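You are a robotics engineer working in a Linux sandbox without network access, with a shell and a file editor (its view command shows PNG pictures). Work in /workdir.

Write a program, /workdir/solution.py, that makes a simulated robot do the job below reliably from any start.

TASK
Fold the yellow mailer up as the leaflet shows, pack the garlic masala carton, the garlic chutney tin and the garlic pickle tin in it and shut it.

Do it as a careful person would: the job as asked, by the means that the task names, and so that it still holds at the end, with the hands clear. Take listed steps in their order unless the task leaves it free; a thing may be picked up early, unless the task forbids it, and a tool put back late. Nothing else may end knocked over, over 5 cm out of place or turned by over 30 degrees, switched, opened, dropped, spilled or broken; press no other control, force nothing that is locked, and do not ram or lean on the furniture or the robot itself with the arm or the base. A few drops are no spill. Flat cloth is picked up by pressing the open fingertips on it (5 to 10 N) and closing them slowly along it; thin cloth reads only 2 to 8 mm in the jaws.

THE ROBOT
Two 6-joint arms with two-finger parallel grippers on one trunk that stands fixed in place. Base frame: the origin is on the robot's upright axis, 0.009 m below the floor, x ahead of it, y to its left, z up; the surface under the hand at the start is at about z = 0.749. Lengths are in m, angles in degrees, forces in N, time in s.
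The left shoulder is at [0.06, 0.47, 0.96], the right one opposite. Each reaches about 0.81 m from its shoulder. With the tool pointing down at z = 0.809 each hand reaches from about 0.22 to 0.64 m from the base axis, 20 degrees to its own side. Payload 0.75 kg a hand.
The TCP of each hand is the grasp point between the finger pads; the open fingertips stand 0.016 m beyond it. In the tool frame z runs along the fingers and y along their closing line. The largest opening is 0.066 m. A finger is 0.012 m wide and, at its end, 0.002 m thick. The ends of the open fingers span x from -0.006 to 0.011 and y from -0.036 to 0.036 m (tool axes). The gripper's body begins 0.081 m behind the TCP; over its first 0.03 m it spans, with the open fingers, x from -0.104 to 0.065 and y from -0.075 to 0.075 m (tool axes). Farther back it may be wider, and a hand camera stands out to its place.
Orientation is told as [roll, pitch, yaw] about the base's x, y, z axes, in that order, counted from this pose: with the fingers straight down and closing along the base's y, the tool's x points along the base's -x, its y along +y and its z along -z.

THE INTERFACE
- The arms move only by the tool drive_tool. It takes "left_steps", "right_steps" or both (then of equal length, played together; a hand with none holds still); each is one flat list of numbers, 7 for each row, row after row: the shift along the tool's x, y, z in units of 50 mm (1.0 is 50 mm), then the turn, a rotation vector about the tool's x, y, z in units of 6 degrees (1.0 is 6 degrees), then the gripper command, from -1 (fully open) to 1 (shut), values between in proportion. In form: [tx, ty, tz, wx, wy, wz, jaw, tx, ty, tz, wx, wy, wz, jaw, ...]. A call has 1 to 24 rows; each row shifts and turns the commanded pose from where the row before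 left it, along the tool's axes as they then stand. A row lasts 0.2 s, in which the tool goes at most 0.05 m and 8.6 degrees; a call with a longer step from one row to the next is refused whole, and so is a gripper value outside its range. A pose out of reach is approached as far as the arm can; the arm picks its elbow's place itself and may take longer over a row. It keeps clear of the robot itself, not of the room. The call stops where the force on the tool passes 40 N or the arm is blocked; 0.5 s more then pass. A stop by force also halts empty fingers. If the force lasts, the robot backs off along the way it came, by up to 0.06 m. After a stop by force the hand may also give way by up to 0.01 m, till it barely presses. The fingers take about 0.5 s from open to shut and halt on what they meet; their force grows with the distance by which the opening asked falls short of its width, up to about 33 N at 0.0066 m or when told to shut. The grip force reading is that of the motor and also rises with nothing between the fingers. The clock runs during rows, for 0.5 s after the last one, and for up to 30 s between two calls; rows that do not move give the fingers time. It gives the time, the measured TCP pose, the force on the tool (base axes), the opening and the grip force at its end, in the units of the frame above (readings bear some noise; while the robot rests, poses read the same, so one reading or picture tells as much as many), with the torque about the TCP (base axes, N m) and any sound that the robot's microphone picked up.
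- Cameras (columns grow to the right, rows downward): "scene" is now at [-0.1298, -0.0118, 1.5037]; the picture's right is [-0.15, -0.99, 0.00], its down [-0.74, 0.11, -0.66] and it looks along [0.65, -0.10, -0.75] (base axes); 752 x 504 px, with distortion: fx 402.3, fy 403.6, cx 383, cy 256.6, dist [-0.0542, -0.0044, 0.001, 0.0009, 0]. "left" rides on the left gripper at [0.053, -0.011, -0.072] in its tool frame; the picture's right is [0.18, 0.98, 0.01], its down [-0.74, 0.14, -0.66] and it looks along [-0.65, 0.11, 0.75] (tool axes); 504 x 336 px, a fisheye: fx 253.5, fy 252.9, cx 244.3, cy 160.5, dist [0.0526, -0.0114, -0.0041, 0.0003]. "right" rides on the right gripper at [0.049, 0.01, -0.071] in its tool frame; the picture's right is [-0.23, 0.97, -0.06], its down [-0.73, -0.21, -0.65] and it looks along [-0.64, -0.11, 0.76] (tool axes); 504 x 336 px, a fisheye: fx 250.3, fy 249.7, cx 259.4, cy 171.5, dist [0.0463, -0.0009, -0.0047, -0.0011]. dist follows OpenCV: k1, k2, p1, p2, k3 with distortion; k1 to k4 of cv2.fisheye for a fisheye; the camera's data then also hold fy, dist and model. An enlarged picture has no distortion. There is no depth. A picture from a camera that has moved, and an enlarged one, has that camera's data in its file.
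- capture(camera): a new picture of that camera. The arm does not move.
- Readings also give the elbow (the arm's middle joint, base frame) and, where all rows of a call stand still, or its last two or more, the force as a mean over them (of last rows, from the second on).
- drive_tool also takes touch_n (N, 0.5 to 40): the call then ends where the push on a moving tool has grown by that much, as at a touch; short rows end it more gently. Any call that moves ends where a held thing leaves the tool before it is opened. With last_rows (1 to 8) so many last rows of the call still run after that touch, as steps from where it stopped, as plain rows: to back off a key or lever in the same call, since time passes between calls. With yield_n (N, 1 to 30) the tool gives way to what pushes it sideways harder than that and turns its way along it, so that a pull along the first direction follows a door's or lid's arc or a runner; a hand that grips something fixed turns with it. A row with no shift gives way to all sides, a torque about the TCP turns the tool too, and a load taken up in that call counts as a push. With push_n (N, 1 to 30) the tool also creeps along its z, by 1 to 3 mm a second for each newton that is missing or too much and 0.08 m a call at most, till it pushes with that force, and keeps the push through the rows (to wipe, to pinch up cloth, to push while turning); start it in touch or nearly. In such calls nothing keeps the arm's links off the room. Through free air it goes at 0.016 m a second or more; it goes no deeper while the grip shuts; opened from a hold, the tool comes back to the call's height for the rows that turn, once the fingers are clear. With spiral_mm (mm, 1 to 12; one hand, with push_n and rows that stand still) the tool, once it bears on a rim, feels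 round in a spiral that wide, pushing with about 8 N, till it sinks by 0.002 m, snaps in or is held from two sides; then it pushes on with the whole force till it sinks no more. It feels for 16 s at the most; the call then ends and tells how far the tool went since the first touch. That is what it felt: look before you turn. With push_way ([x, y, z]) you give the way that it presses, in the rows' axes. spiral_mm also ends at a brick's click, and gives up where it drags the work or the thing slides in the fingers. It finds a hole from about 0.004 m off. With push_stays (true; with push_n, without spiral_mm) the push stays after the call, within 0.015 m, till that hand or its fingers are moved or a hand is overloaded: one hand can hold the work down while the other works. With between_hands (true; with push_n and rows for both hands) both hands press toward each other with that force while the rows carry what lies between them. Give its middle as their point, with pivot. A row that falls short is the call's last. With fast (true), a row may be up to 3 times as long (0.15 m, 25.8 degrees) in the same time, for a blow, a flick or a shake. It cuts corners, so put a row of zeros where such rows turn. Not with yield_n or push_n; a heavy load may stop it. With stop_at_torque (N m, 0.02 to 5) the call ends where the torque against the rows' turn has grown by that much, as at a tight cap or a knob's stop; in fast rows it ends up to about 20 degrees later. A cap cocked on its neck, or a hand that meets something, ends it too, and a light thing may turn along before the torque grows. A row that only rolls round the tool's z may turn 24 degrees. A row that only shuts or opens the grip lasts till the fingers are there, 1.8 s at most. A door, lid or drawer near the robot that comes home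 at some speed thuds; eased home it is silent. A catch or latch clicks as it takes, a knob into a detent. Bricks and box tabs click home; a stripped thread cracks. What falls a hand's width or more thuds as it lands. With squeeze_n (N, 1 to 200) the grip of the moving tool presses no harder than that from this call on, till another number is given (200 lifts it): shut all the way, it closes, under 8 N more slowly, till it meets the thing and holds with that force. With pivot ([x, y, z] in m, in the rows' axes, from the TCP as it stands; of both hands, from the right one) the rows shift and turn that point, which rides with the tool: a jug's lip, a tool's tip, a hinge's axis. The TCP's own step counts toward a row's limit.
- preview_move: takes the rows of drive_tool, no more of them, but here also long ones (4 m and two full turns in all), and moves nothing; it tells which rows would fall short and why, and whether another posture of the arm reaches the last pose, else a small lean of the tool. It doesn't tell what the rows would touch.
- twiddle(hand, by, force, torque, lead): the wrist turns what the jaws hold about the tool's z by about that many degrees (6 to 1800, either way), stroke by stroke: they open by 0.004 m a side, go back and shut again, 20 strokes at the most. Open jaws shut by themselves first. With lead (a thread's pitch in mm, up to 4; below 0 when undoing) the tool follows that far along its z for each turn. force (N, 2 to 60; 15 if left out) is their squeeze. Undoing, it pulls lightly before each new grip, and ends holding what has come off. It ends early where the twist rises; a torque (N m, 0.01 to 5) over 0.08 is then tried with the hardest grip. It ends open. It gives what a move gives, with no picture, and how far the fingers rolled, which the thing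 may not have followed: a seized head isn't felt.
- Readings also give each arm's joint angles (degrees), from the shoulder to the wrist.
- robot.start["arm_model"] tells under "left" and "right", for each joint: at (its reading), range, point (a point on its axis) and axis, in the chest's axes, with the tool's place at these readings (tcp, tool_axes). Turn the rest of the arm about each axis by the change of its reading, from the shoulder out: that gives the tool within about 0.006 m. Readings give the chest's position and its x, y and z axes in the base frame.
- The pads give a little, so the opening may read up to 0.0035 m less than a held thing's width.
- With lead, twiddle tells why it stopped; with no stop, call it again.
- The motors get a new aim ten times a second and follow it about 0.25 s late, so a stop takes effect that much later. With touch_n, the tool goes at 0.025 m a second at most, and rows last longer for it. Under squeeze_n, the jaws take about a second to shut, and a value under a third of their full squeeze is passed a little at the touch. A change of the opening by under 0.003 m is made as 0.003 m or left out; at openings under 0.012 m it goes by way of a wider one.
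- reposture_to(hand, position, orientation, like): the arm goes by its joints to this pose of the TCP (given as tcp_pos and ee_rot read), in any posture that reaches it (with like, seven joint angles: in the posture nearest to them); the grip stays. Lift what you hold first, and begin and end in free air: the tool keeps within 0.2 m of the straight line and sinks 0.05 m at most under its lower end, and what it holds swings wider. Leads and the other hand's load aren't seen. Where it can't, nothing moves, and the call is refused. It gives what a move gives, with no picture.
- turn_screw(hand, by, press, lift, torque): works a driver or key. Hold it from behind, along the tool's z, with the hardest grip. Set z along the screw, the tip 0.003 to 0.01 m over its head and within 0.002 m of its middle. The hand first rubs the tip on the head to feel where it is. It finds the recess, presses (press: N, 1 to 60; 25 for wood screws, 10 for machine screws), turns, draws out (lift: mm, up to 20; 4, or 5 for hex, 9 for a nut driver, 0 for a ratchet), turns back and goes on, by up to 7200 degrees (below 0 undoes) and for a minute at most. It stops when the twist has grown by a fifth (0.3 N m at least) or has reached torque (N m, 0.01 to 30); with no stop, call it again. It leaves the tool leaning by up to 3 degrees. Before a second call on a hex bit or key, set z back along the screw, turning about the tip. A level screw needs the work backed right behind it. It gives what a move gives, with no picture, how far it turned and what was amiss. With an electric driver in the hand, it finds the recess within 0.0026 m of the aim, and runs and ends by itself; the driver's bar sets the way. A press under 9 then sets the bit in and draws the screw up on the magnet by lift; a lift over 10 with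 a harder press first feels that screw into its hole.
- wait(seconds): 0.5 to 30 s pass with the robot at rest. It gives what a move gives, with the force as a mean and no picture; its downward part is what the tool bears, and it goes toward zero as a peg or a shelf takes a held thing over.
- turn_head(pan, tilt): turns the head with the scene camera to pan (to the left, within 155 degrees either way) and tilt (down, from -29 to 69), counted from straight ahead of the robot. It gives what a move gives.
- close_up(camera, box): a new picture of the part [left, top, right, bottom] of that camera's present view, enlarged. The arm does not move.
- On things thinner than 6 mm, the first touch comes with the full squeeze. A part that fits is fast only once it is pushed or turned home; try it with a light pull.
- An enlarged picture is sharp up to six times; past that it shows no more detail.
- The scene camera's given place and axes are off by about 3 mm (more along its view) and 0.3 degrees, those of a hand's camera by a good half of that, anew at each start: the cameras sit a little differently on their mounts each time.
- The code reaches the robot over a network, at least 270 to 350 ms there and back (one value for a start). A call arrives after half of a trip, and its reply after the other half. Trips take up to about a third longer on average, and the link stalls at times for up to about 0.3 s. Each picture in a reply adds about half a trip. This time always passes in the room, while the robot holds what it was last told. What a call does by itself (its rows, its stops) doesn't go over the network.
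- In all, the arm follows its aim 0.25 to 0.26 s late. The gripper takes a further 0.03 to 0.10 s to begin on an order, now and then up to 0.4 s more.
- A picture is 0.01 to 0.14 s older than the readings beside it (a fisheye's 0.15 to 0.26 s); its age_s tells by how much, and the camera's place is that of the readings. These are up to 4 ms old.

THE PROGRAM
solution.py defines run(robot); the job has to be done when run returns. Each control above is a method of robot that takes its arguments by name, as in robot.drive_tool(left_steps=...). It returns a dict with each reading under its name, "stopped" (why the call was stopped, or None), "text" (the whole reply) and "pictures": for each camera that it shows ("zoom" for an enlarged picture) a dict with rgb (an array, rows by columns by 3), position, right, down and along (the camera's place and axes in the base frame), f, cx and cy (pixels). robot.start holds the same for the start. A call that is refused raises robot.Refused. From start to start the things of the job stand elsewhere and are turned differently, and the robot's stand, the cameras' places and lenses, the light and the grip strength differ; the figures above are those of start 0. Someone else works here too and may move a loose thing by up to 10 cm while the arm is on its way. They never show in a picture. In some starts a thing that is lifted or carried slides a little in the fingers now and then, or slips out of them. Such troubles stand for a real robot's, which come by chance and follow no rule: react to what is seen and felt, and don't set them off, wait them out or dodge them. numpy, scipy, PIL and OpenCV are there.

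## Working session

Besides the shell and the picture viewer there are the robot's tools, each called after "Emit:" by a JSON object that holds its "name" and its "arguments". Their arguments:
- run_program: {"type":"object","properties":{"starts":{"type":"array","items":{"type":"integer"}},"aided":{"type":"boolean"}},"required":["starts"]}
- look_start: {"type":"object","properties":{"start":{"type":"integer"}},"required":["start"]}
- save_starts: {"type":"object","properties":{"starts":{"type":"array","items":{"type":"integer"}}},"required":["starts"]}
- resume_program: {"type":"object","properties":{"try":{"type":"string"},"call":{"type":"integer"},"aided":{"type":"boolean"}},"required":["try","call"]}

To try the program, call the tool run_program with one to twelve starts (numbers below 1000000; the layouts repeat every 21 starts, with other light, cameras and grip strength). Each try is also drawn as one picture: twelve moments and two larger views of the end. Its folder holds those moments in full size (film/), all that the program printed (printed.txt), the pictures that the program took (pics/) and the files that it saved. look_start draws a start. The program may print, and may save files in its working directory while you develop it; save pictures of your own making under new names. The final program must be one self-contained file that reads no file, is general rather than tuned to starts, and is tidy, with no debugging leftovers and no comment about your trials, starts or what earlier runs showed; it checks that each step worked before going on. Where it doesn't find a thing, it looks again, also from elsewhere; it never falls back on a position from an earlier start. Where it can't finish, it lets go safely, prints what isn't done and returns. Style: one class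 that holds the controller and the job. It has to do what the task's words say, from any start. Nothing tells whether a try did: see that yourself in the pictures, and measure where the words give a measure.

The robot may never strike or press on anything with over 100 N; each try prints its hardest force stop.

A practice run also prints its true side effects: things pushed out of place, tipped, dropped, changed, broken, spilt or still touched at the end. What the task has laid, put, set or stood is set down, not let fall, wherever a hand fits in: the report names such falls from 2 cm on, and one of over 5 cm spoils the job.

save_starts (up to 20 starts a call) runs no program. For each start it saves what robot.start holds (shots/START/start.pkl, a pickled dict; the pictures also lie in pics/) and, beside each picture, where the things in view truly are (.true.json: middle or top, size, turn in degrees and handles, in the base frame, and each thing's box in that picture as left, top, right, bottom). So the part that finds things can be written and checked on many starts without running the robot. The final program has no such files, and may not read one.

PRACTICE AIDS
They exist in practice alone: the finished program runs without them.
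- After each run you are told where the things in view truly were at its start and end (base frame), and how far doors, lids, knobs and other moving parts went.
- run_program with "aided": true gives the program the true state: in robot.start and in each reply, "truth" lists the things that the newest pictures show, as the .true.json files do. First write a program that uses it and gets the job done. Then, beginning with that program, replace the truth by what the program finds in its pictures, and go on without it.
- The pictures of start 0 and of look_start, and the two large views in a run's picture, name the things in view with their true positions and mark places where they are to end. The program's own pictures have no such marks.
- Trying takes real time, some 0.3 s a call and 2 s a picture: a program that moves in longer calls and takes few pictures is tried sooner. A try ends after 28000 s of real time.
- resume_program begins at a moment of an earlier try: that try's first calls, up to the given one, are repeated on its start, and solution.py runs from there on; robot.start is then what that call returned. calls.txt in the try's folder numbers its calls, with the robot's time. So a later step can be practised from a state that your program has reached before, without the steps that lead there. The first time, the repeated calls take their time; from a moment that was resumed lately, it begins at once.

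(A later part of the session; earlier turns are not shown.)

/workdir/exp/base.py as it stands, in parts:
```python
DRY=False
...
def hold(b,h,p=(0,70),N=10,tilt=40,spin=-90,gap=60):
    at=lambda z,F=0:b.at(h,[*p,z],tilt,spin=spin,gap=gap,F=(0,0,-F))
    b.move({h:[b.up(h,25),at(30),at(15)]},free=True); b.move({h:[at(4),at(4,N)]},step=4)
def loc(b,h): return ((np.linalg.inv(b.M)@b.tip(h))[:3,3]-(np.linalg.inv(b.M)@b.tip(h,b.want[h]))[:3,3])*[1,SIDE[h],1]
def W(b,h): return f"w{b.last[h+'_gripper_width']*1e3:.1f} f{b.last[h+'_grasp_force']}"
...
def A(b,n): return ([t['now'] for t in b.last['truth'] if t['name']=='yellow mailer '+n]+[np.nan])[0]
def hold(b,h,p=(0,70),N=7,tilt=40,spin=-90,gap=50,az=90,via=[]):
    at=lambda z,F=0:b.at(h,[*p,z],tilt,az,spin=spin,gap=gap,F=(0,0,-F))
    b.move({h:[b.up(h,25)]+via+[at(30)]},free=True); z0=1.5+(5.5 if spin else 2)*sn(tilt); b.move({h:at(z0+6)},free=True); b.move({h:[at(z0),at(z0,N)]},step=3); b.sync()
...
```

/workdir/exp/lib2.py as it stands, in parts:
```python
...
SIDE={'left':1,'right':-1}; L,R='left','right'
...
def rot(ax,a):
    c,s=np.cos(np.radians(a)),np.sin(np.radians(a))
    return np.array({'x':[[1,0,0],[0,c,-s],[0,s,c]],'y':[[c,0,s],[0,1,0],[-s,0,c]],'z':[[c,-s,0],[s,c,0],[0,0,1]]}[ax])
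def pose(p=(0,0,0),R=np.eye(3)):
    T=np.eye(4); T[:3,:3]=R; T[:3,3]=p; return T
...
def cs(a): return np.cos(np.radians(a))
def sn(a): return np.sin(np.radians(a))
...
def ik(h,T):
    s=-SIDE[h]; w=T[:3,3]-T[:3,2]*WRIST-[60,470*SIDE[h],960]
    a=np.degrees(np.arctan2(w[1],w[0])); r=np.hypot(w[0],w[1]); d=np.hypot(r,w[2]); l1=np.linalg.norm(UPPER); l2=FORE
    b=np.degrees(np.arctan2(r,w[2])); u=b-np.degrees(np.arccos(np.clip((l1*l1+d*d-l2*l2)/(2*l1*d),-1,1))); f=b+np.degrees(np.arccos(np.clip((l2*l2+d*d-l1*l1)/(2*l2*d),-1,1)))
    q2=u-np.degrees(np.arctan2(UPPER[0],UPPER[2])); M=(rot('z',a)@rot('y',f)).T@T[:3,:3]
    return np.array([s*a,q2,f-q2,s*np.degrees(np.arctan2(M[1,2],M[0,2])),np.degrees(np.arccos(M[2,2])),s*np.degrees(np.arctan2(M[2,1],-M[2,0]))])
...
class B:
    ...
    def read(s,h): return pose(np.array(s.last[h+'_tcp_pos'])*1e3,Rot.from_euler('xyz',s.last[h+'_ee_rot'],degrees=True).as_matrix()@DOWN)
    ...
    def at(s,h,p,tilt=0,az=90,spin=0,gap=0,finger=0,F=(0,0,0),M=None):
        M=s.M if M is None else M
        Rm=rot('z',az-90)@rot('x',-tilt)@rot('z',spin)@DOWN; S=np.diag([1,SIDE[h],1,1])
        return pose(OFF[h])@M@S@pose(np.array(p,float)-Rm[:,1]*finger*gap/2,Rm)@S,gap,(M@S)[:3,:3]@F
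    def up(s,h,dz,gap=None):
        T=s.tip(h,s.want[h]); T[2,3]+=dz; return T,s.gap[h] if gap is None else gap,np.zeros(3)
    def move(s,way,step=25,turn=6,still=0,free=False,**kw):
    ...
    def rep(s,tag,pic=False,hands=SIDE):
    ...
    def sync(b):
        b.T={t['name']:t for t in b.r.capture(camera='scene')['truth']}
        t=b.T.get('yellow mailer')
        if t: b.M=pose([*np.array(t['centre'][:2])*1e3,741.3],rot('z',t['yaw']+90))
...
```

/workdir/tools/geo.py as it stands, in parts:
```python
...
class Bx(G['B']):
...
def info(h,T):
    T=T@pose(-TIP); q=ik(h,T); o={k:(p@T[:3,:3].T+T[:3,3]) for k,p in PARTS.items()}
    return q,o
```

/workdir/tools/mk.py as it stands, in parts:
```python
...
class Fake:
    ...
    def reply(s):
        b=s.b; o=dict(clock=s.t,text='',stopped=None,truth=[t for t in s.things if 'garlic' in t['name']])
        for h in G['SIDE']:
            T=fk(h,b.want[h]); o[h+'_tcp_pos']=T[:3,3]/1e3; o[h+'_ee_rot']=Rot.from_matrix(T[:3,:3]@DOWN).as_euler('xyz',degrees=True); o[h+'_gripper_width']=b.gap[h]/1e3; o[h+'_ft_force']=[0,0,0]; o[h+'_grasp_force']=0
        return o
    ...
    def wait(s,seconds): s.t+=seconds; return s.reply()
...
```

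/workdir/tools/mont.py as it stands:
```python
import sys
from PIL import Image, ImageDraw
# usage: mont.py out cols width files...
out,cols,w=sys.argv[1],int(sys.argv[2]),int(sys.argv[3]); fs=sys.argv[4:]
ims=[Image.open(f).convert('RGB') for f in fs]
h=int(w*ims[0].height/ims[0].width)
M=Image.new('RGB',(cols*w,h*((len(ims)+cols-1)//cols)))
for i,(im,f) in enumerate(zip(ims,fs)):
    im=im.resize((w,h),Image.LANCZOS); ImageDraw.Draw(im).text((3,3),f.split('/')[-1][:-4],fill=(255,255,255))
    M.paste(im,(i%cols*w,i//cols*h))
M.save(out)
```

```bash
cd /workdir
ls runs/027_start3 runs/027_start3/pics runs/027_start3/film; cat runs/027_start3/printed.txt; ls src; cat tools/geo.py
```

```text
runs/027_start3:
calls.txt
film
film.png
pics
printed.txt
solution.py
state_overs.pkl
state_walls.pkl

runs/027_start3/film:
00_43s.png
01_49s.png
02_55s.png
03_63s.png
04_78s.png
05_93s.png
06_108s.png
07_124s.png
08_132s.png
09_140s.png
10_166s.png
11_190s.png

runs/027_start3/pics:
035_scene.json
035_scene.png
040_scene.json
040_scene.png
052_zoom.json
052_zoom.png
055_zoom.json
055_zoom.png
059_zoom.json
059_zoom.png
062_zoom.json
062_zoom.png
074_zoom.json
074_zoom.png
077_zoom.json
077_zoom.png
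081_zoom.json
081_zoom.png
084_zoom.json
084_zoom.png
089_scene.json
089_scene.png
092_zoom.json
092_zoom.png
095_zoom.json
095_zoom.png
097_zoom.json
097_zoom.png
101_zoom.json
101_zoom.png
105_zoom.json
105_zoom.png
107_zoom.json
107_zoom.png
109_zoom.json
109_zoom.png
113_zoom.json
113_zoom.png
push z0 -1.1 #35 re[ 1. -3. 0.4] M[0 0 0] y-3 rfe4
up #36 re[ 1.3 -2.4 2.1] M[0 0 0] y-3 rfe44
off #37 M[0 0 0] y-3 rfe18
in #40 re[ 0.9 -0.3 -0.9] M[0 0 0] y-3 rfe24
in2 #41 re[ 1.4 1.2 -2.1] M[0 0 0] y-3 fw4 rfe36
in3 #43 re[ 3.6 4.3 -2.7] M[0 0 0] y-3 rfe136
75 #46 re[ 0.8 1.1 -1.7] M[0 0 0] y-3 rfe110
out #48 M[0 0 0] y-3 rfe71
push z0 -2.1 #52 re[ 3. -0.4 -1.9] M[1 1 0] y-2 rbe1
up #53 re[ 3.5 -3.5 5. ] M[1 1 0] y-2 rbe49
off #54 M[1 1 0] y-2 rbe21
in #57 re[ 0.7 1.1 -0.8] M[1 1 0] y-2 rbe26
in2 #58 re[ 0. 2. -6.6] M[1 1 0] y-2 rbe34
in3 #60 re[10.2 12.2 -3.6] M[5 3 0] y0 bw1 l-1 rbe70
75 #63 re[ 1.9 2.7 -2. ] M[5 3 0] y0 rbe101 rfe71
out #65 M[5 3 0] y0 rbe58
MARK walls 65
in #72 re[2.9 3.7 0.4] M[0 0 0] y0 rbe58 rfe125
90 #74 re[ 1.9 2.8 -1.3] M[0 0 0] y0 rbe58 rfe107
138 #76 re[0.4 1.7 0. ] M[0 0 0] y0 rbe58 rfe72
out #79 M[-1 0 0] y0 rfe55
in #82 re[ 5.1 9.8 -2.7] M[-1 0 0] y0 rbe125
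90 #84 re[ 1.7 3.7 -1.7] M[-1 0 0] y0 rbe111
138 #86 re[ 1.4 2.8 -0.7] M[-1 0 0] y0 rbe66 rfe55
out #89 M[-1 0 0] y0 rbe51
MARK overs 89
import numpy as np
G={}; s=open('/workdir/exp/lib2.py').read(); exec(s,G); globals().update({k:G[k] for k in 'fk ik pose rot Rot DOWN cs sn SIDE L R TIP'.split()})
def box(x,y,z,n=5): return np.array(np.meshgrid(np.linspace(*x,n),np.linspace(*y,2*n),np.linspace(*z,n))).reshape(3,-1).T
PARTS=dict(rail=box((-22,30),(-75,75),(-110,-74)),cam=box((42,66),(-22,22),(-95,-70)),d405=box((-110,-60),(-25,25),(-130,-88)),motor=box((-35,35),(-35,35),(-215,-110)))
class Bx(G['B']):
    def __init__(s,x=380): s.M=pose([x,0,741.3])
def info(h,T):
    T=T@pose(-TIP); q=ik(h,T); o={k:(p@T[:3,:3].T+T[:3,3]) for k,p in PARTS.items()}
    return q,o
```

View /workdir/start0/pics/000_scene.png

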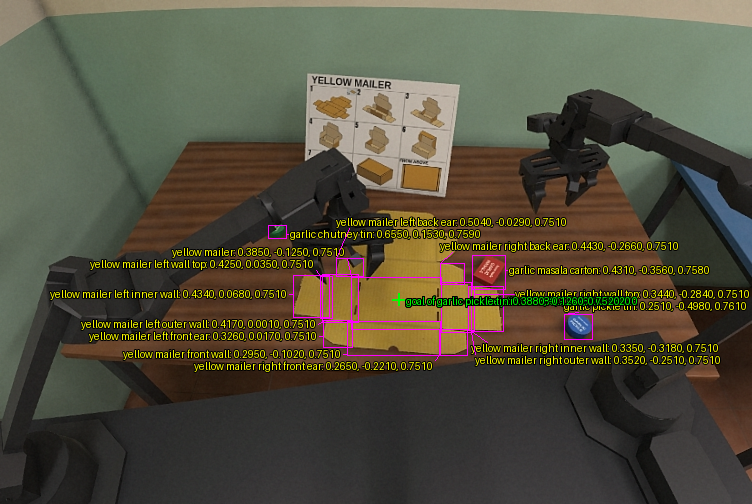

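```bash
cd /workdir && cat > /tmp/g1.py <<'E'
import sys; sys.path.insert(0,'tools')
from geo import *
def ear(b,h,sx,a,e,psi,r=40,s=22,spin=0):
    M=b.M@pose([sx*61.5,0,0],rot('y',-sx*a))@pose([0,95*SIDE[h],0],rot('x',SIDE[h]*e))
    return b.at(h,[sx*r,s,0],90,90-sx*psi,spin,M=M)[0]
for x in(305,373):
  b=Bx(x)
  for a,e,psi in[(0,38,0),(0,45,20),(30,38,20),(60,30,20),(90,20,22),(110,10,25),(125,5,30),(138,0,35),(138,0,45),(138,-15,25),(138,-25,15)]:
    q,o=info(R,ear(b,R,1,a,e,psi)); print(x,a,e,psi,q.round(),{k:round(v[:,2].min()-740) for k,v in o.items()})
E
python /tmp/g1.py
```

```text
305 0 38 0 [ 29.  42. 108.  91.  44. -50.] {'rail': 9, 'cam': 49, 'd405': 57, 'motor': 63}
305 0 45 20 [ 27.  49.  86.  58.  62. -18.] {'rail': 16, 'cam': 66, 'd405': 39, 'motor': 65}
305 30 38 20 [ 31.  36. 110.  84.  40. -64.] {'rail': 33, 'cam': 56, 'd405': 102, 'motor': 83}
305 60 30 20 [  34.   34.  125.  128.   43. -130.] {'rail': 35, 'cam': 30, 'd405': 130, 'motor': 68}
305 90 20 22 [  36.   38.  131.  143.   60. -173.] {'rail': 48, 'cam': 13, 'd405': 136, 'motor': 57}
305 110 10 25 [ 36.  40. 132. 142.  64. 164.] {'rail': 17, 'cam': 2, 'd405': 118, 'motor': 39}
305 125 5 30 [ 40.  40. 134. 150.  64. 145.] {'rail': 1, 'cam': 3, 'd405': 101, 'motor': 33}
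305 138 0 35 [ 44.  40. 136. 161.  64. 128.] {'rail': -10, 'cam': 8, 'd405': 82, 'motor': 31}
305 138 0 45 [ 52.  36. 137. 178.  55. 123.] {'rail': 0, 'cam': 21, 'd405': 86, 'motor': 44}
305 138 -15 25 [ 34.  37. 130. 129.  54. 138.] {'rail': 3, 'cam': 21, 'd405': 93, 'motor': 46}
305 138 -25 15 [ 29.  39. 120. 102.  55. 154.] {'rail': 10, 'cam': 23, 'd405': 101, 'motor': 51}
373 0 38 0 [ 24.  48.  91.  78.  47. -36.] {'rail': 9, 'cam': 49, 'd405': 57, 'motor': 63}
373 0 45 20 [24. 59. 65. 52. 71. -9.] {'rail': 16, 'cam': 66, 'd405': 39, 'motor': 65}
373 30 38 20 [ 26.  43.  94.  72.  45. -52.] {'rail': 33, 'cam': 56, 'd405': 102, 'motor': 83}
373 60 30 20 [  29.   39.  112.  113.   41. -117.] {'rail': 35, 'cam': 30, 'd405': 130, 'motor': 68}
373 90 20 22 [  30.   41.  119.  132.   54. -164.] {'rail': 48, 'cam': 13, 'd405': 136, 'motor': 57}
373 110 10 25 [ 29.  43. 120. 131.  58. 173.] {'rail': 17, 'cam': 2, 'd405': 118, 'motor': 39}
373 125 5 30 [ 32.  42. 123. 139.  57. 152.] {'rail': 1, 'cam': 3, 'd405': 101, 'motor': 33}
373 138 0 35 [ 36.  42. 126. 150.  57. 133.] {'rail': -10, 'cam': 8, 'd405': 82, 'motor': 31}
373 138 0 45 [ 42.  38. 127. 166.  47. 127.] {'rail': 0, 'cam': 21, 'd405': 86, 'motor': 44}
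373 138 -15 25 [ 28.  41. 117. 116.  51. 149.] {'rail': 3, 'cam': 21, 'd405': 93, 'motor': 46}
373 138 -25 15 [ 25.  44. 106.  91.  56. 165.] {'rail': 10, 'cam': 23, 'd405': 101, 'motor': 51}
```

```bash
cd /workdir && cat >> exp/base.py <<'E'
def flap(b,h,c,az,spin):
    u=np.array([cs(az),sn(az),0]); Z=np.array([0,0,1.])
    def at(a,r,n=0,dz=0,N=0,tilt=7,du=0):
        return b.at(h,np.array([*c,0])+u*(r*cs(a)+n*sn(a)+du)+Z*(r*sn(a)-n*cs(a)+dz),tilt,az,spin,F=-N*u)
    return at
def lift(b,h,c,az,r,spin=0,top=50,N=2.7):
    at=flap(b,h,c,az,spin)
    b.move({h:[at(0,r+7,dz=50),at(0,r+7,dz=20)]},free=True); b.move({h:at(0,r+6,dz=5)},free=True); b.move({h:at(0,r+6,dz=-3.5)},step=3); z0=-3.5+loc(b,h)[2]
    b.move({h:[at(0,r+2,dz=z0-1.5,N=N),at(0,r+2,dz=z0+4,N=N)]},step=1); b.rep(f'push z0 {z0:.1f}',0,[h])
    b.move({h:[at(a,r,du=2,dz=z0,N=N*np.interp(a,(0,20,60),(1,1,.6))) for a in np.linspace(0,top,6)[1:]]},step=3); b.rep(' up',0,[h])
    return at
E
cat > exp/e9.py <<'E'
def bw(b,h,a,y,n,gap,e,psi,roll=None,r=40,finger=0,M=None):
    M=(b.M if M is None else M)@pose([61.5,0,0]); roll=a if roll is None else roll
    Rm=rot('y',-roll)@rot('x',SIDE[h]*e)
    p=rot('y',-a)@[r,y*SIDE[h],n]
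    return b.at(h,[0,0,0],90,90-psi,gap=gap,finger=finger,M=M@pose(p,Rm))
def ear1(b):
    hold(b,L,(0,150),tilt=38,gap=60); at=lift(b,R,(90,95),90,56,top=60); b.move({R:at(60,56,du=40,dz=10)},step=12); b.rep('off',1,[])
def back1(b,h=R):
    P=lambda *a,**k:bw(b,h,*a,**k)
    b.move({h:[P(0,160,50,40,42,12),P(0,155,22,40,42,12)]},free=True); b.move({h:P(0,112,19,40,42,12)},step=10); b.rep('in',1,[h])
    b.move({h:P(0,112,19,0,42,12)},still=4,squeeze_n=12); b.rep('shut '+W(b,h),1,[h])
    b.move({h:[P(a,113,n,0,e,12) for a,n,e in((10,13,40),(30,12,36),(50,11,32),(70,10,30))]},step=8,turn=5); b.rep('70 '+W(b,h),1,[h])
    b.move({h:P(70,113,10,30,30,12)},still=2)
    b.move({h:[P(40,118,0,50,34,8,finger=1,r=48),P(8,118,0,66,34,5,finger=1,r=48)]},step=10); b.rep('down',1,[h])
def back2(b,h=R):
    def P(a,y=85,n=-3,**k):
        f=lambda *v:np.interp(a,(0,30,60,90,138),v)
        return bw(b,h,a,y,n-f(0,0,0,1,4),66,f(34,30,25,20,18),f(5,10,18,22,26),roll=f(0,25,50,70,82),r=48,finger=1,**k)
    b.move({h:P(8)},step=10); b.rep('under',1,[h])
    for A in((30,45,60),(75,90),(105,120),(138,)): b.move({h:[P(a) for a in A]},step=8); b.rep(A[-1],A[-1] in(90,138))
    b.wait(10); b.move({h:[P(a) for a in(120,100,80,60)]},step=10); b.rep('rel',1,[])
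def carry(b,h=R):
    goal=pose([410,0,741.3]); P=lambda g,y=85,M=None:bw(b,h,80,y,0,g,5,35,M=M)
    b.move({h:P(40)}); b.move({h:P(0)},still=4,squeeze_n=12); b.move({L:b.up(L,25)}); b.rep('held '+W(b,h),1,[h])
    b.move({h:P(0,M=goal)},step=10); b.M=goal; b.move({h:P(40)},still=2); b.move({h:[P(40,170),b.at(h,[30,200,120],10,spin=-20)]}); b.rep('moved',1,[]); b.sync()
def front(b,h=R):
    hold(b,L,(0,150),tilt=38,gap=60)
    b.move({h:[b.at(h,[-60,200,130],5,spin=-60),b.at(h,[-110,100,130],0,spin=-90)]})
    at=lift(b,h,(-61.5,-45),180,62.5,spin=-180,top=50)
    for A in(((65,60,3),(80,56,5),(90,52,7)),((105,50,5),(120,50,3)),((138,50,2.5),)): b.move({h:[at(*a) for a in A]},step=6); b.rep(A[-1][0],A[-1][0]!=120)
    b.wait(10); b.move({h:[at(120,50,3),at(100,50,6),at(60,55,6),at(60,55,6,dz=50)]},step=10); b.rep('rel',1,[])
STEPS=[prep,ear1,back1,back2,carry,front]
E
python tools/mk.py exp/e9.py 018_start3 prep
```

```text
resume 018_start3 call 27
push z0 -3.5 |  up | off | MARK ear1
in | shut w0.0 f0 |    WARN {'right table': 5}
70 w0.0 f0 |    WARN {'right table': 5}
down | MARK back1
under | 60 | 90 | 120 | 138 | rel | MARK back2
held w0.0 f0 | moved | MARK carry
   WARN {'right deck': 14}
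push z0 -3.5 |  up |    WARN {'hands': 28}
90 |    WARN {'hands': 3}
120 |    WARN {'hands': 1, 'right j2 margin': 3}
138 |    WARN {'hands': 3}
rel | MARK front
time 114
```

```bash
cd /workdir && python - <<'E'
s=open('exp/e9.py').read()
s=s.replace("b.at(h,[-60,200,130],5,spin=-60),b.at(h,[-110,100,130],0,spin=-90)","b.at(h,[-60,200,130],5,spin=40),b.at(h,[-110,100,130],0,spin=90)").replace("(-61.5,-45),180,62.5,spin=-180","(-61.5,-28),180,62.5,spin=0")
s=s.replace("(10,13,40)","(10,14,42)").replace("P(8,118,0,66,34,5,finger=1,r=48)","P(8,118,0,66,35,5,finger=1,r=48)")
open('exp/e9.py','w').write(s)
E
python tools/mk.py exp/e9.py 018_start3 prep
```

```text
resume 018_start3 call 27
push z0 -3.5 |  up | off | MARK ear1
in | shut w0.0 f0 |    WARN {'right table': 5}
70 w0.0 f0 |    WARN {'right table': 5}
down | MARK back1
under | 60 | 90 | 120 | 138 | rel | MARK back2
held w0.0 f0 | moved | MARK carry
   WARN {'right deck': 14}
push z0 -3.5 |  up | 90 |    WARN {'hands': 33}
120 |    WARN {'hands': 34}
138 |    WARN {'hands': 31}
rel | MARK front
time 115
```

Emit:
{"name": "resume_program", "arguments": {"try": "018_start3", "call": 27, "aided": true}}

```text
start 3: the program ran to its end; ended at 169 s after 59 calls; force stops 0; side effects: parcel left side is still touched; picture: runs/028_start3/film.png
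truly, at the start (base frame, m): yellow mailer middle [0.341, 0.027, 0.741], turned -94.0 degrees; garlic masala carton middle [0.335, 0.349, 0.75], turned -116.0 degrees; yellow mailer inside top [0.345, 0.027, 0.743], turned -94.0 degrees; garlic chutney tin middle [0.393, -0.288, 0.749], turned -113.0 degrees; garlic pickle tin middle [0.505, -0.345, 0.751], turned 167.0 degrees; yellow mailer left outer wall middle [0.35, 0.157, 0.741], turned to 0.0 degrees (shut 90.0, open 0.0); yellow mailer left wall top middle [0.353, 0.192, 0.741], turned to 0.0 degrees (shut 90.0, open 0.0); yellow mailer left front ear middle [0.258, 0.156, 0.741], turned to -0.0 degrees (shut 90.0, open 0.0); yellow mailer right inner wall middle [0.328, -0.171, 0.741], turned to 0.0 degrees (shut 90.0, open 0.0); yellow mailer right wall top middle [0.33, -0.137, 0.741], turned to 0.0 degrees (shut 90.0, open 0.0); yellow mailer front wall middle [0.249, 0.034, 0.741], turned to 0.0 degrees (shut 90.0, open 0.0); yellow mailer left back ear middle [0.441, 0.143, 0.741], turned to 0.0 degrees (shut 90.0, open 0.0); yellow mailer right outer wall middle [0.332, -0.102, 0.741], turned to 0.0 degrees (shut 90.0, open 0.0); yellow mailer left inner wall middle [0.355, 0.226, 0.741], turned to 0.0 degrees (shut 90.0, open 0.0); yellow mailer back wall middle [0.434, 0.021, 0.741], turned to -0.0 degrees (shut 90.0, open 0.0); yellow mailer right front ear middle [0.241, -0.089, 0.741], turned to -0.0 degrees (shut 90.0, open 0.0)
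truly, at the end (base frame, m): yellow mailer middle [0.359, -0.015, 0.741], turned -75.0 degrees; garlic masala carton middle [0.335, 0.349, 0.75], turned -116.0 degrees; yellow mailer inside top [0.363, -0.014, 0.743], turned -75.0 degrees; garlic chutney tin middle [0.399, -0.447, 0.749], turned -112.0 degrees; yellow mailer left wall top middle [0.318, 0.144, 0.741], turned to 1.2 degrees (shut 90.0, open 0.0); yellow mailer left outer wall middle [0.326, 0.111, 0.741], turned to -0.0 degrees (shut 90.0, open 0.0); yellow mailer left inner wall middle [0.309, 0.178, 0.743], turned to 1.1 degrees (shut 90.0, open 0.0); yellow mailer left front ear middle [0.24, 0.08, 0.743], turned to 1.3 degrees (shut 90.0, open 0.0); yellow mailer left back ear middle [0.415, 0.126, 0.753], turned to 0.4 degrees (shut 90.0, open 0.0); yellow mailer front wall middle [0.27, -0.038, 0.742], turned to 1.1 degrees (shut 90.0, open 0.0); yellow mailer right front ear middle [0.301, -0.157, 0.742], turned to 0.0 degrees (shut 90.0, open 0.0); yellow mailer back wall middle [0.447, 0.008, 0.753], turned to 21.3 degrees (shut 90.0, open 0.0); yellow mailer left lid wing middle [0.503, 0.136, 0.786], turned to 0.5 degrees (shut 90.0, open 0.0); yellow mailer right outer wall middle [0.392, -0.141, 0.742], turned to 0.4 degrees (shut 90.0, open 0.0); yellow mailer right wall top middle [0.401, -0.175, 0.742], turned to -0.3 degrees (shut 90.0, open 0.0); yellow mailer lid middle [0.53, 0.029, 0.785], turned to -0.9 degrees (shut 90.0, open 0.0)
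truly, parts that move: yellow mailer left outer wall turns from 90 (shut) to 0 (open) degrees: 0 at the start, 0 to 5.5 on the way, -0 at the end; yellow mailer left wall top turns from 90 (shut) to 0 (open) degrees: 0 at the start, 0 to 4.7 on the way, 1.2 at the end; yellow mailer left front ear turns from 90 (shut) to 0 (open) degrees: -0 at the start, -0 to 4.7 on the way, 1.3 at the end; yellow mailer right inner wall turns from 90 (shut) to 0 (open) degrees: 0 at the start, -0.8 to 0 on the way, -0.4 at the end; yellow mailer right wall top turns from 90 (shut) to 0 (open) degrees: 0 at the start, -1.4 to 0 on the way, -0.3 at the end; yellow mailer front wall turns from 90 (shut) to 0 (open) degrees: 0 at the start, 0 to 1.1 on the way, 1.1 at the end; yellow mailer left back ear turns from 90 (shut) to 0 (open) degrees: 0 at the start, -6.3 to 3.2 on the way, 0.4 at the end; yellow mailer right outer wall turns from 90 (shut) to 0 (open) degrees: 0 at the start, -6.7 to 0.4 on the way, 0.4 at the end
push z0 -1.4 #35 re[ 1.1 -0.1 -1. ] M[0 0 0] y-3 rbe3
up #36 re[ 1. -3.5 3.5] M[1 0 0] y-2 rbe64
off #38 M[1 0 0] y-2 rbe30
MARK ear1 38
in #41 re[-1.4 -1.9 -1. ] M[1 0 0] y-3 rbe30
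shut w2.1 f18.2 #43 re[-0.1 -0.8 -2.2] M[1 0 1] y-2 t1 rbe43
70 w4.9 f14.8 #45 re[ 2.5 2. -0.3] M[-4 -1 0] y-4 bw54 rbe32
down #48 re[-1.2 0.1 -1.1] M[-4 -1 0] y-4 bw21 l-1 rbe30
MARK back1 48
under #50 re[-2. -0.8 -0.4] M[-4 -1 0] y-4 bw21 l-1 rbe30
60 #51 le[ 0.4 -0.8 0.7] re[ 4.8 5. -2.6] M[-5 0 13] y-4 t6 bw27 lbe2 lfe4 low5 lwt2 rbe30
90 #53 le[ 0.4 -1.1 1.1] re[ 9.4 7.2 -1. ] M[-7 0 23] y-5 t10 bw28 lbe2 lfe4 low6 lwt5 rbe33
120 #54 le[ 0.1 -2. 1. ] re[13.3 11.7 -1.8] M[-16 -2 22] y-8 t10 bw28 lbe2 lfe4 low5 lwt5 rbe38 row-6
138 #56 le[-0.2 -2. 0.8] re[17.1 14.1 0.1] M[-21 -3 19] y-10 t9 bw28 lbe2 lfe4 low5 lwt4 rbe42 row-7 rwt-1
rel #59 M[-4 0 19] y-5 t9 bw20 lbe3 lfe5 low6 lwt4 rbe30 row-2 rwt-1
MARK back2 59
held w24.4 f3.2 #63 re[ 1.4 1.7 -0.6] M[-17 -11 20] y8 t8 bw34 lbe-4 low1 lwt1 rbe30 row-2 rwt-1
moved #67 M[-51 -15 0] y15 bw21 lfe1 liw1 lwt1 rbe30
MARK carry 68
  ! ["right hand out of reach, approached as far as the arm can: row 1 (row 1: the arm would meet the robot's body; short by 0.009 m and 0.0 degrees)"]
push z0 -3.5 #77 re[ 0. -0. 0.] M[0 0 0] y15 bw21 fw1 lfe1 liw1 lwt1
up #78 re[ 0. -0. 0.] M[0 0 0] y15 bw21 fw1 lfe1 liw1 lwt1
90 #80 le[-0.3 -1. -0.4] re[-0.4 -2.8 -4.6] M[0 0 0] y15 bw21 fw1 lfe1 liw1 lwt1
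120 #81 le[-0.2 -1. -0.4] re[-1.6 -3.8 -4. ] M[0 0 0] y15 bw21 fw1 lfe1 liw1 lwt1 rbe30
138 #83 le[-0.2 -1. -0.4] re[ 0. -3.3 -4.7] M[0 0 0] y15 bw21 fw1 lfe1 liw1 lwt1 rbe30
rel #86 M[0 0 0] y15 bw21 fw1 lfe1 liw1 lwt1
MARK front 86
```

```bash
cd /workdir && ls runs/028_start3/pics/*.png; python tools/mont.py v/a.png 3 560 $(ls runs/028_start3/pics/*zoom.png | head -9)
```

```text
runs/028_start3/pics/035_scene.png
runs/028_start3/pics/040_scene.png
runs/028_start3/pics/049_zoom.png
runs/028_start3/pics/053_zoom.png
runs/028_start3/pics/056_zoom.png
runs/028_start3/pics/059_zoom.png
runs/028_start3/pics/063_zoom.png
runs/028_start3/pics/065_zoom.png
runs/028_start3/pics/069_zoom.png
runs/028_start3/pics/073_zoom.png
runs/028_start3/pics/077_zoom.png
runs/028_start3/pics/082_zoom.png
runs/028_start3/pics/087_zoom.png
runs/028_start3/pics/088_scene.png
runs/028_start3/pics/092_scene.png
runs/028_start3/pics/102_zoom.png
runs/028_start3/pics/105_zoom.png
runs/028_start3/pics/109_zoom.png
```

View /workdir/v/a.png

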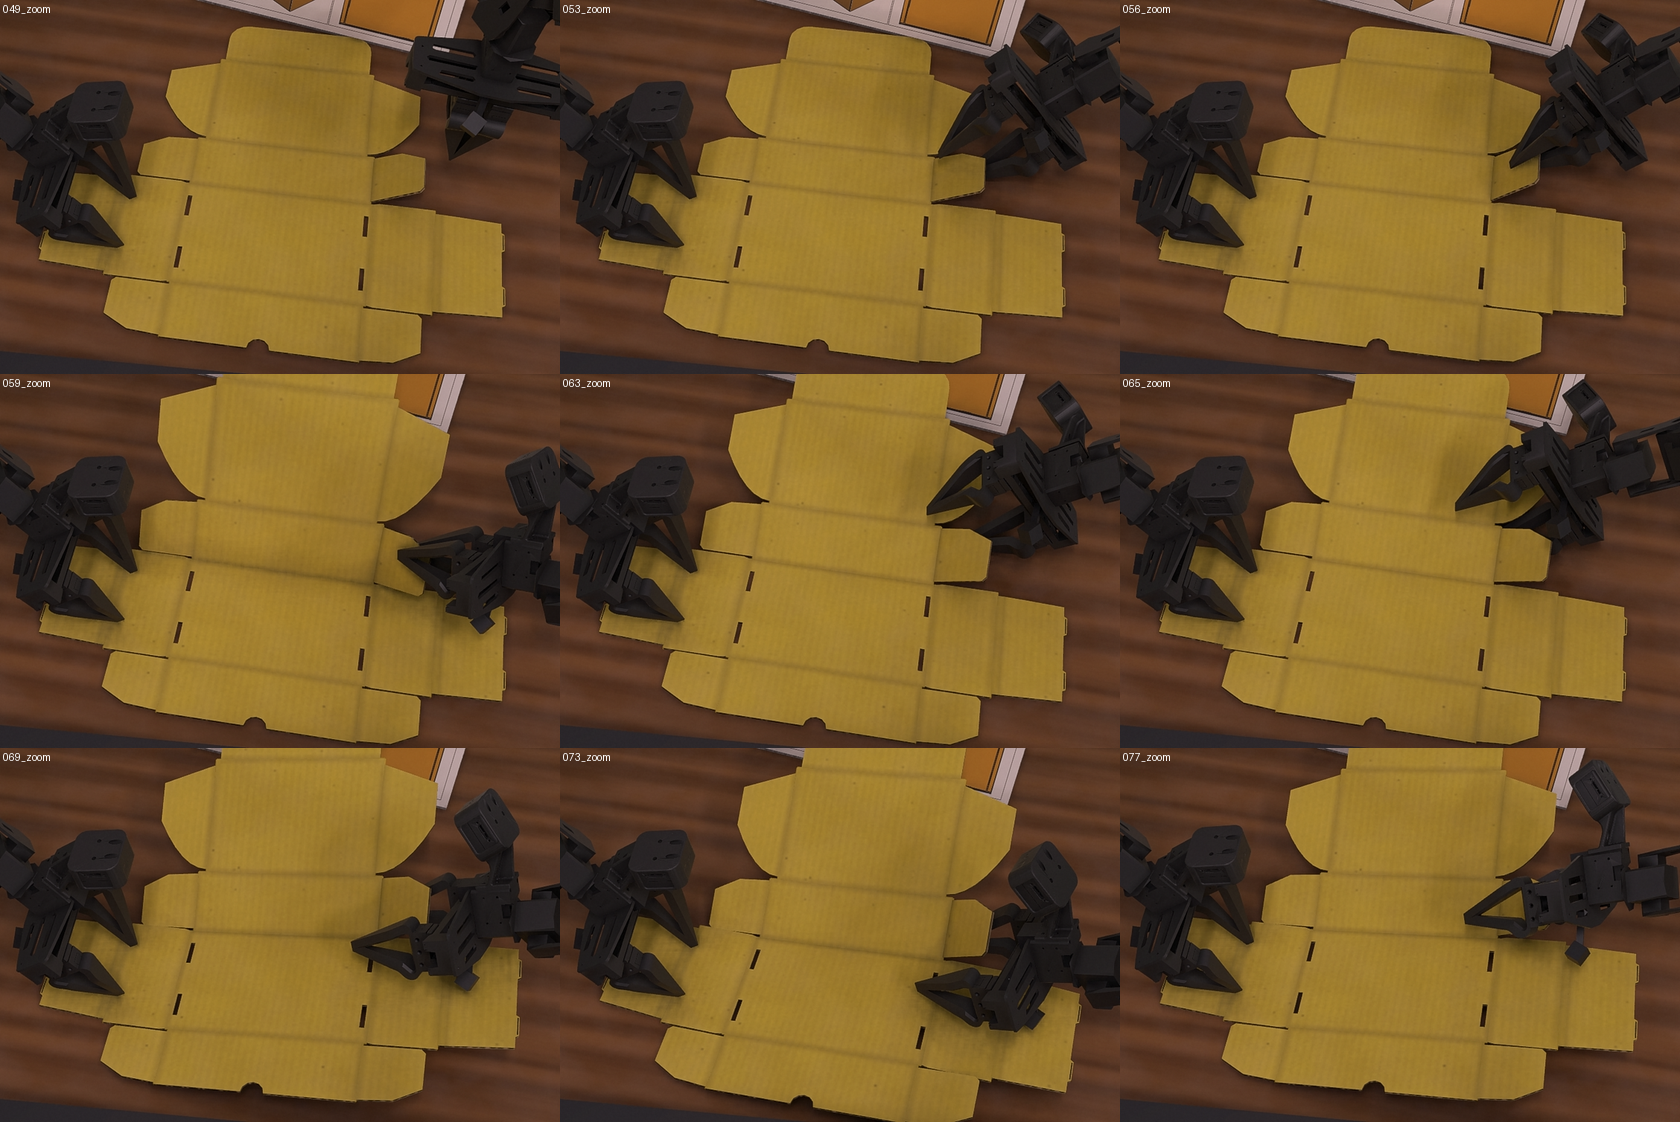

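```bash
cd /workdir
cat > exp/e10.py <<'E'
def bw(b,h,a,y,n,gap,e,psi,roll=None,r=40,finger=0,M=None):
    M=(b.M if M is None else M)@pose([61.5,0,0]); roll=a if roll is None else roll
    Rm=rot('y',-roll)@rot('x',SIDE[h]*e)
    p=rot('y',-a)@[r,y*SIDE[h],n]
    return b.at(h,[0,0,0],90,90-psi,gap=gap,finger=finger,M=M@pose(p,Rm))
def ear1(b): pass
def creep(b,h=R):
    P=lambda a,g,e=None,s=20:bw(b,h,a,95+s*cs(e or 42-a/6),s*sn(e or 42-a/6),g,e or 42-a/6,16)
    Q=lambda *a,**k:bw(b,h,*a,**k)
    b.move({h:[Q(0,160,50,40,42,16),Q(0,155,22,40,42,16)]},free=True); b.move({h:Q(0,112,19,40,42,16)},step=10)
    b.move({h:Q(0,112,19,0,42,16)},still=4,squeeze_n=200); b.rep('shut '+W(b,h),1,[h])
    for a in(30,60,90): b.move({h:[P(a-15,0),P(a,0)]},step=8,turn=5); b.rep(f'{a} '+W(b,h),0,[h]); print(ik(h,b.read(h))-b.want[h],b.last[h+'_ft_torque'])
    def rest(tag):
        b.move({h:P(90,50)},still=1); b.move({h:[P(70,50),P(55,50)]}); b.rep(tag+' rest',0,[]); b.move({h:P(55,0)},still=2); b.move({h:[P(70,0),P(90,0)]}); b.rep('  again '+W(b,h),0,[])
    rest('0s'); rest('0s')
    b.move({h:[P(a,0) for a in(60,30,60,90)*3]}); rest('cycles')
    b.wait(30); rest('30s')
    b.wait(30); b.wait(30); rest('90s')
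    for k in range(4): b.wait(30)
    b.move({h:P(90,50)},still=1); b.move({h:[P(70,50),P(60,50)]}); b.rep('210 rest',1,[])
    for k in range(3): b.wait(30); b.rep(' later',0,[])
STEPS=[prep,ear1,creep]
E
python tools/mk.py exp/e10.py 028_start3 ear1
```

```text
resume 028_start3 call 38
shut w0.0 f0 | 30 w0.0 f0 | Traceback (most recent call last):
  File "/workdir/tools/mk.py", line 46, in <module>
    G['run'](f); print('time',round(f.t))
    ~~~~~~~~^^^
  File "<string>", line 113, in run
  File "<string>", line 179, in creep
KeyError: 'right_ft_torque'
```

Emit:
{"name": "resume_program", "arguments": {"try": "028_start3", "call": 38, "aided": true}}

```text
start 3: the program ran to its end; ended at 453 s after 43 calls; force stops 0; side effects: parcel right back ear is still touched; parcel left side is still touched; picture: runs/029_start3/film.png
truly, at the start (base frame, m): yellow mailer middle [0.341, 0.027, 0.741], turned -94.0 degrees; garlic masala carton middle [0.335, 0.349, 0.75], turned -116.0 degrees; yellow mailer inside top [0.345, 0.027, 0.743], turned -94.0 degrees; garlic chutney tin middle [0.393, -0.288, 0.749], turned -113.0 degrees; garlic pickle tin middle [0.505, -0.345, 0.751], turned 167.0 degrees; yellow mailer left outer wall middle [0.35, 0.157, 0.741], turned to 0.0 degrees (shut 90.0, open 0.0); yellow mailer left wall top middle [0.353, 0.192, 0.741], turned to 0.0 degrees (shut 90.0, open 0.0); yellow mailer left front ear middle [0.258, 0.156, 0.741], turned to -0.0 degrees (shut 90.0, open 0.0); yellow mailer right inner wall middle [0.328, -0.171, 0.741], turned to 0.0 degrees (shut 90.0, open 0.0); yellow mailer right wall top middle [0.33, -0.137, 0.741], turned to 0.0 degrees (shut 90.0, open 0.0); yellow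 mailer front wall middle [0.249, 0.034, 0.741], turned to 0.0 degrees (shut 90.0, open 0.0); yellow mailer left back ear middle [0.441, 0.143, 0.741], turned to 0.0 degrees (shut 90.0, open 0.0); yellow mailer right outer wall middle [0.332, -0.102, 0.741], turned to 0.0 degrees (shut 90.0, open 0.0); yellow mailer left inner wall middle [0.355, 0.226, 0.741], turned to 0.0 degrees (shut 90.0, open 0.0); yellow mailer back wall middle [0.434, 0.021, 0.741], turned to -0.0 degrees (shut 90.0, open 0.0); yellow mailer right front ear middle [0.241, -0.089, 0.741], turned to -0.0 degrees (shut 90.0, open 0.0)
truly, at the end (base frame, m): yellow mailer middle [0.39, 0.005, 0.741], turned -87.0 degrees; garlic masala carton middle [0.335, 0.349, 0.75], turned -116.0 degrees; yellow mailer inside top [0.394, 0.005, 0.743], turned -87.0 degrees; garlic chutney tin middle [0.399, -0.447, 0.749], turned -112.0 degrees; yellow mailer left wall top middle [0.381, 0.169, 0.741], turned to 1.4 degrees (shut 90.0, open 0.0); yellow mailer left outer wall middle [0.383, 0.134, 0.741], turned to -0.0 degrees (shut 90.0, open 0.0); yellow mailer right back ear middle [0.473, -0.109, 0.771], turned to 32.1 degrees (shut 90.0, open 0.0); yellow mailer left inner wall middle [0.38, 0.203, 0.742], turned to -0.0 degrees (shut 90.0, open 0.0); yellow mailer right outer wall middle [0.397, -0.125, 0.742], turned to 0.4 degrees (shut 90.0, open 0.0); yellow mailer right wall top middle [0.399, -0.16, 0.742], turned to -0.3 degrees (shut 90.0, open 0.0); yellow mailer right inner wall middle [0.401, -0.194, 0.742], turned to -0.4 degrees (shut 90.0, open 0.0); yellow mailer left back ear middle [0.469, 0.131, 0.759], turned to -1.2 degrees (shut 90.0, open 0.0); yellow mailer left front ear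 middle [0.292, 0.122, 0.742], turned to 1.1 degrees (shut 90.0, open 0.0); yellow mailer right lid wing middle [0.556, -0.097, 0.817], turned to 0.0 degrees (shut 90.0, open 0.0); yellow mailer right front ear middle [0.305, -0.122, 0.741], turned to 0.0 degrees (shut 90.0, open 0.0); yellow mailer back wall middle [0.477, 0.009, 0.761], turned to 37.5 degrees (shut 90.0, open 0.0)
truly, parts that move: yellow mailer left outer wall turns from 90 (shut) to 0 (open) degrees: 0 at the start, 0 to 4.9 on the way, -0 at the end; yellow mailer left wall top turns from 90 (shut) to 0 (open) degrees: 0 at the start, 0 to 1.6 on the way, 1.4 at the end; yellow mailer left front ear turns from 90 (shut) to 0 (open) degrees: -0 at the start, -0 to 4.6 on the way, 1.1 at the end; yellow mailer right inner wall turns from 90 (shut) to 0 (open) degrees: 0 at the start, -3 to 0 on the way, -0.4 at the end; yellow mailer right wall top turns from 90 (shut) to 0 (open) degrees: 0 at the start, -3.7 to 0.1 on the way, -0.3 at the end; yellow mailer front wall turns from 90 (shut) to 0 (open) degrees: 0 at the start, 0 to 0 on the way, 0 at the end; yellow mailer left back ear turns from 90 (shut) to 0 (open) degrees: 0 at the start, -5.4 to 0.9 on the way, -1.2 at the end; yellow mailer right outer wall turns from 90 (shut) to 0 (open) degrees: 0 at the start, -9.6 to 0.4 on the way, 0.4 at the end
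shut w1.8 f33.0 #42 re[ 1. -1.2 -1.9] M[1 0 2] y-2 t1 rbe42
30 w1.8 f32.8 #43 re[2. 0.2 0.6] M[1 0 0] y-3 bw27 rbe38
[-0.1  0.  -0.4 -0.6 -0.1  1.8] [0.1, 0.36, 0.28]
60 w2.1 f33.3 #44 re[ 2. -0.5 2.4] M[0 0 1] y-3 bw56 rbe33
[-0.1 -0.2 -0.3 -0.4 -0.3  2.2] [-0.11, 0.22, -0.11]
90 w2.1 f32.9 #45 re[ 3.3 -0.6 3. ] M[1 0 1] y-2 bw84 rbe28
[-0.2 -0.6 -0.4 -0.3 -1.   3.3] [0.23, 0.34, -0.05]
0s rest #47 M[0 0 0] y-3 bw34 rbe30
again w2.1 f32.9 #49 M[6 0 4] y-1 t2 lfe2 low2 rbe30 row-2
0s rest #51 M[5 0 0] y-1 bw24 lfe1 rbe29
again w2.1 f32.7 #53 M[11 2 8] y1 t4 lbe-2 lfe2 low2 lwt2 rbe34 row-5 rwt-1
cycles rest #58 M[12 3 0] y1 bw30 lbe-1 lfe1 lwt1 rbe30
again w1.8 f33.1 #60 M[14 3 10] y2 t5 lbe-5 lfe4 low5 lwt1 rbe35 riw-2 row-8 rwt-3
30s rest #63 M[14 3 0] y2 bw27 lbe-1 lfe1 lwt1 rbe29
again w2.1 f32.9 #65 M[18 4 10] y3 t5 lbe-5 lfe4 low5 lwt1 rbe37 riw-2 row-8 rwt-3
90s rest #69 M[17 4 0] y3 lbe-1 lfe1 lwt1 rbe30
again w2.1 f32.9 #71 M[18 4 13] y3 t6 lbe-5 lfe4 low5 lwt2 rbe37 riw-3 row-10 rwt-4
210 rest #78 M[17 4 0] y3 lbe-1 lfe1 lwt1 rbe32
later #79 M[17 4 0] y3 lbe-1 lfe1 lwt1 rbe32
later #80 M[17 4 0] y3 lbe-1 lfe1 lwt1 rbe32
later #81 M[17 4 0] y3 lbe-1 lfe1 lwt1 rbe32
MARK creep 81
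```

```bash
cd /workdir && sed -i "s/o\[h+'_ft_force'\]=\[0,0,0\];/o[h+'_ft_force']=o[h+'_ft_torque']=[0,0,0];/" tools/mk.py; ls runs/029_start3/film runs/029_start3/pics; python -c "
from PIL import Image
print(Image.open('runs/029_start3/film.png').size)"
```

```text
runs/029_start3/film:
00_43s.png
01_54s.png
02_72s.png
03_82s.png
04_94s.png
05_109s.png
06_154s.png
07_193s.png
08_263s.png
09_325s.png
10_422s.png
11_453s.png

runs/029_start3/pics:
051_zoom.json
051_zoom.png
056_zoom.json
056_zoom.png
108_zoom.json
108_zoom.png
(1280, 1000)
```

View /workdir/runs/029_start3/film.png

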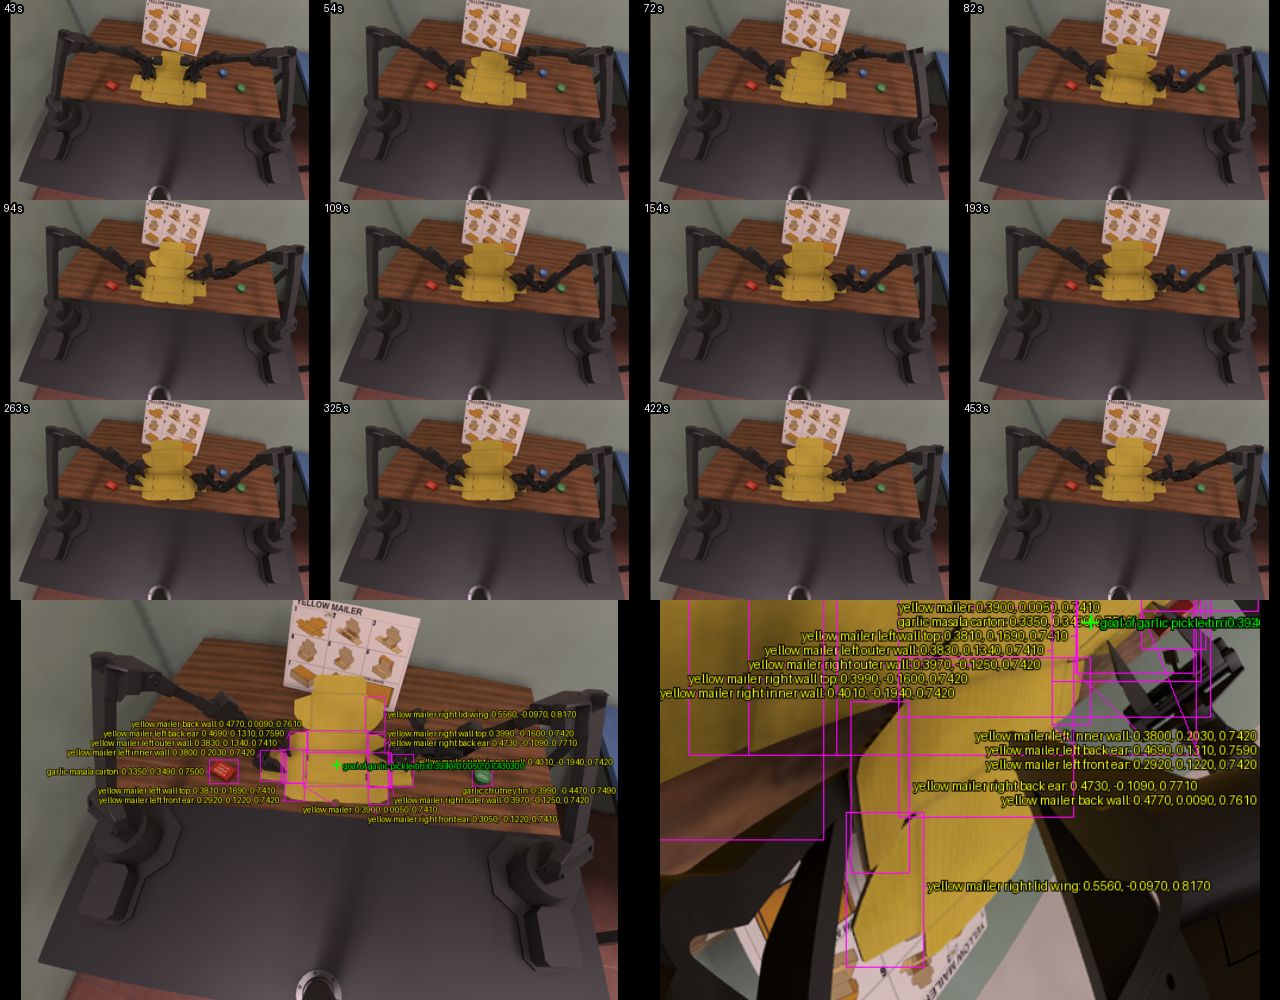

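```bash
cd /workdir && python - <<'E'
s=open('exp/e10.py').read()
i=s.index("    def rest(tag)"); j=s.index("STEPS")
s=s[:i]+'''    def T(): return f"d6 {(ik(h,b.read(h))-b.want[h])[5]:.1f} "
    def rest(tag,a):
        b.rep(tag+' held '+T(),0,[]); b.move({h:[P(75,0),P(a,0)]},step=8,turn=5); b.rep('  back '+T(),0,[]); b.move({h:P(a,30)},still=2); b.rep('  rest '+T(),1,[]); a=b.A['bw']
        b.move({h:P(a,30)}); b.move({h:P(a,0)},still=2); b.move({h:[P(75,0),P(90,0)]},step=8,turn=5)
    rest('0s',42)
    b.move({h:[P(a,0) for a in(70,45,70,90)*3]}); rest('cycles',44)
    b.wait(30); rest('30s',48)
    b.wait(30); b.wait(30); b.wait(30); rest('120s',54)
    b.move({h:[P(a,0) for a in(60,30,10,30,60,90)*3]}); rest('bigcycles',50)
    b.move({h:[P(90,0,e) for e in(15,.1)]}); b.rep('e0',1,[h])
'''+s[j:]
s=s.replace("def ear1(b): pass","def ear1(b): pass").replace("a=b.A['bw']","a=b.A.get('bw',a) if not DRY else a").replace("    b.move({h:[P(90,0,e) for e in(15,.1)]}); b.rep('e0',1,[h])\n","    b.move({h:[P(75,0),P(60,0)]+[P(60,0,e) for e in(15,.1)]}); b.rep('e0',0,[h]); b.move({h:[P(90,0,.1),P(90,0,-20)]}); b.rep('e-20 '+W(b,h),1,[h])\n").replace("[P(75,0),P(60,0)]+[P(60,0,e) for e in(15,.1)]","[P(90,0,e) for e in(15,.1)]")
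open('exp/e10.py','w').write(s)
E
python tools/mk.py exp/e10.py 028_start3 ear1
```

```text
resume 028_start3 call 38
shut w0.0 f0 | 30 w0.0 f0 | [-0.  0.  0.  0.  0. -0.] [0, 0, 0]
60 w0.0 f0 | [-0. -0.  0. -0.  0.  0.] [0, 0, 0]
   WARN {'right table': -2, 'right roll margin': -1}
90 w0.0 f0 | [-0.  0.  0.  0.  0. -0.] [0, 0, 0]
0s held d6 -0.0  |    WARN {'right roll margin': 4, 'right table': 11}
  back d6 0.0  |   rest d6 0.0  |    WARN {'right table': -2, 'right roll margin': -1}
   WARN {'right roll margin': -1, 'right table': -2}
   WARN {'right table': -2, 'right roll margin': -1}
   WARN {'right table': -2, 'right roll margin': -1}
cycles held d6 0.0  |    WARN {'right roll margin': 4, 'right table': 11}
  back d6 0.0  |   rest d6 0.0  |    WARN {'right table': -2, 'right roll margin': -1}
30s held d6 -0.0  |    WARN {'right roll margin': 4, 'right table': 11}
  back d6 -0.0  |   rest d6 -0.0  |    WARN {'right table': -2, 'right roll margin': -1}
120s held d6 -0.0  |    WARN {'right roll margin': 4, 'right table': 11}
  back d6 0.0  |   rest d6 -0.0  |    WARN {'right table': -2, 'right roll margin': -1}
   WARN {'right roll margin': 6, 'right table': 12}
   WARN {'right table': -2, 'right roll margin': -1}
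   WARN {'right table': -2, 'right roll margin': -1}
   WARN {'right table': -2, 'right roll margin': -1}
bigcycles held d6 0.0  |    WARN {'right roll margin': 4, 'right table': 11}
  back d6 0.0  |   rest d6 0.0  |    WARN {'right table': -2, 'right roll margin': -1}
   WARN {'right roll margin': 2, 'right table': -1}
e0 |    WARN {'right table': -1}
e-20 w0.0 f0 | MARK creep
time 224
```

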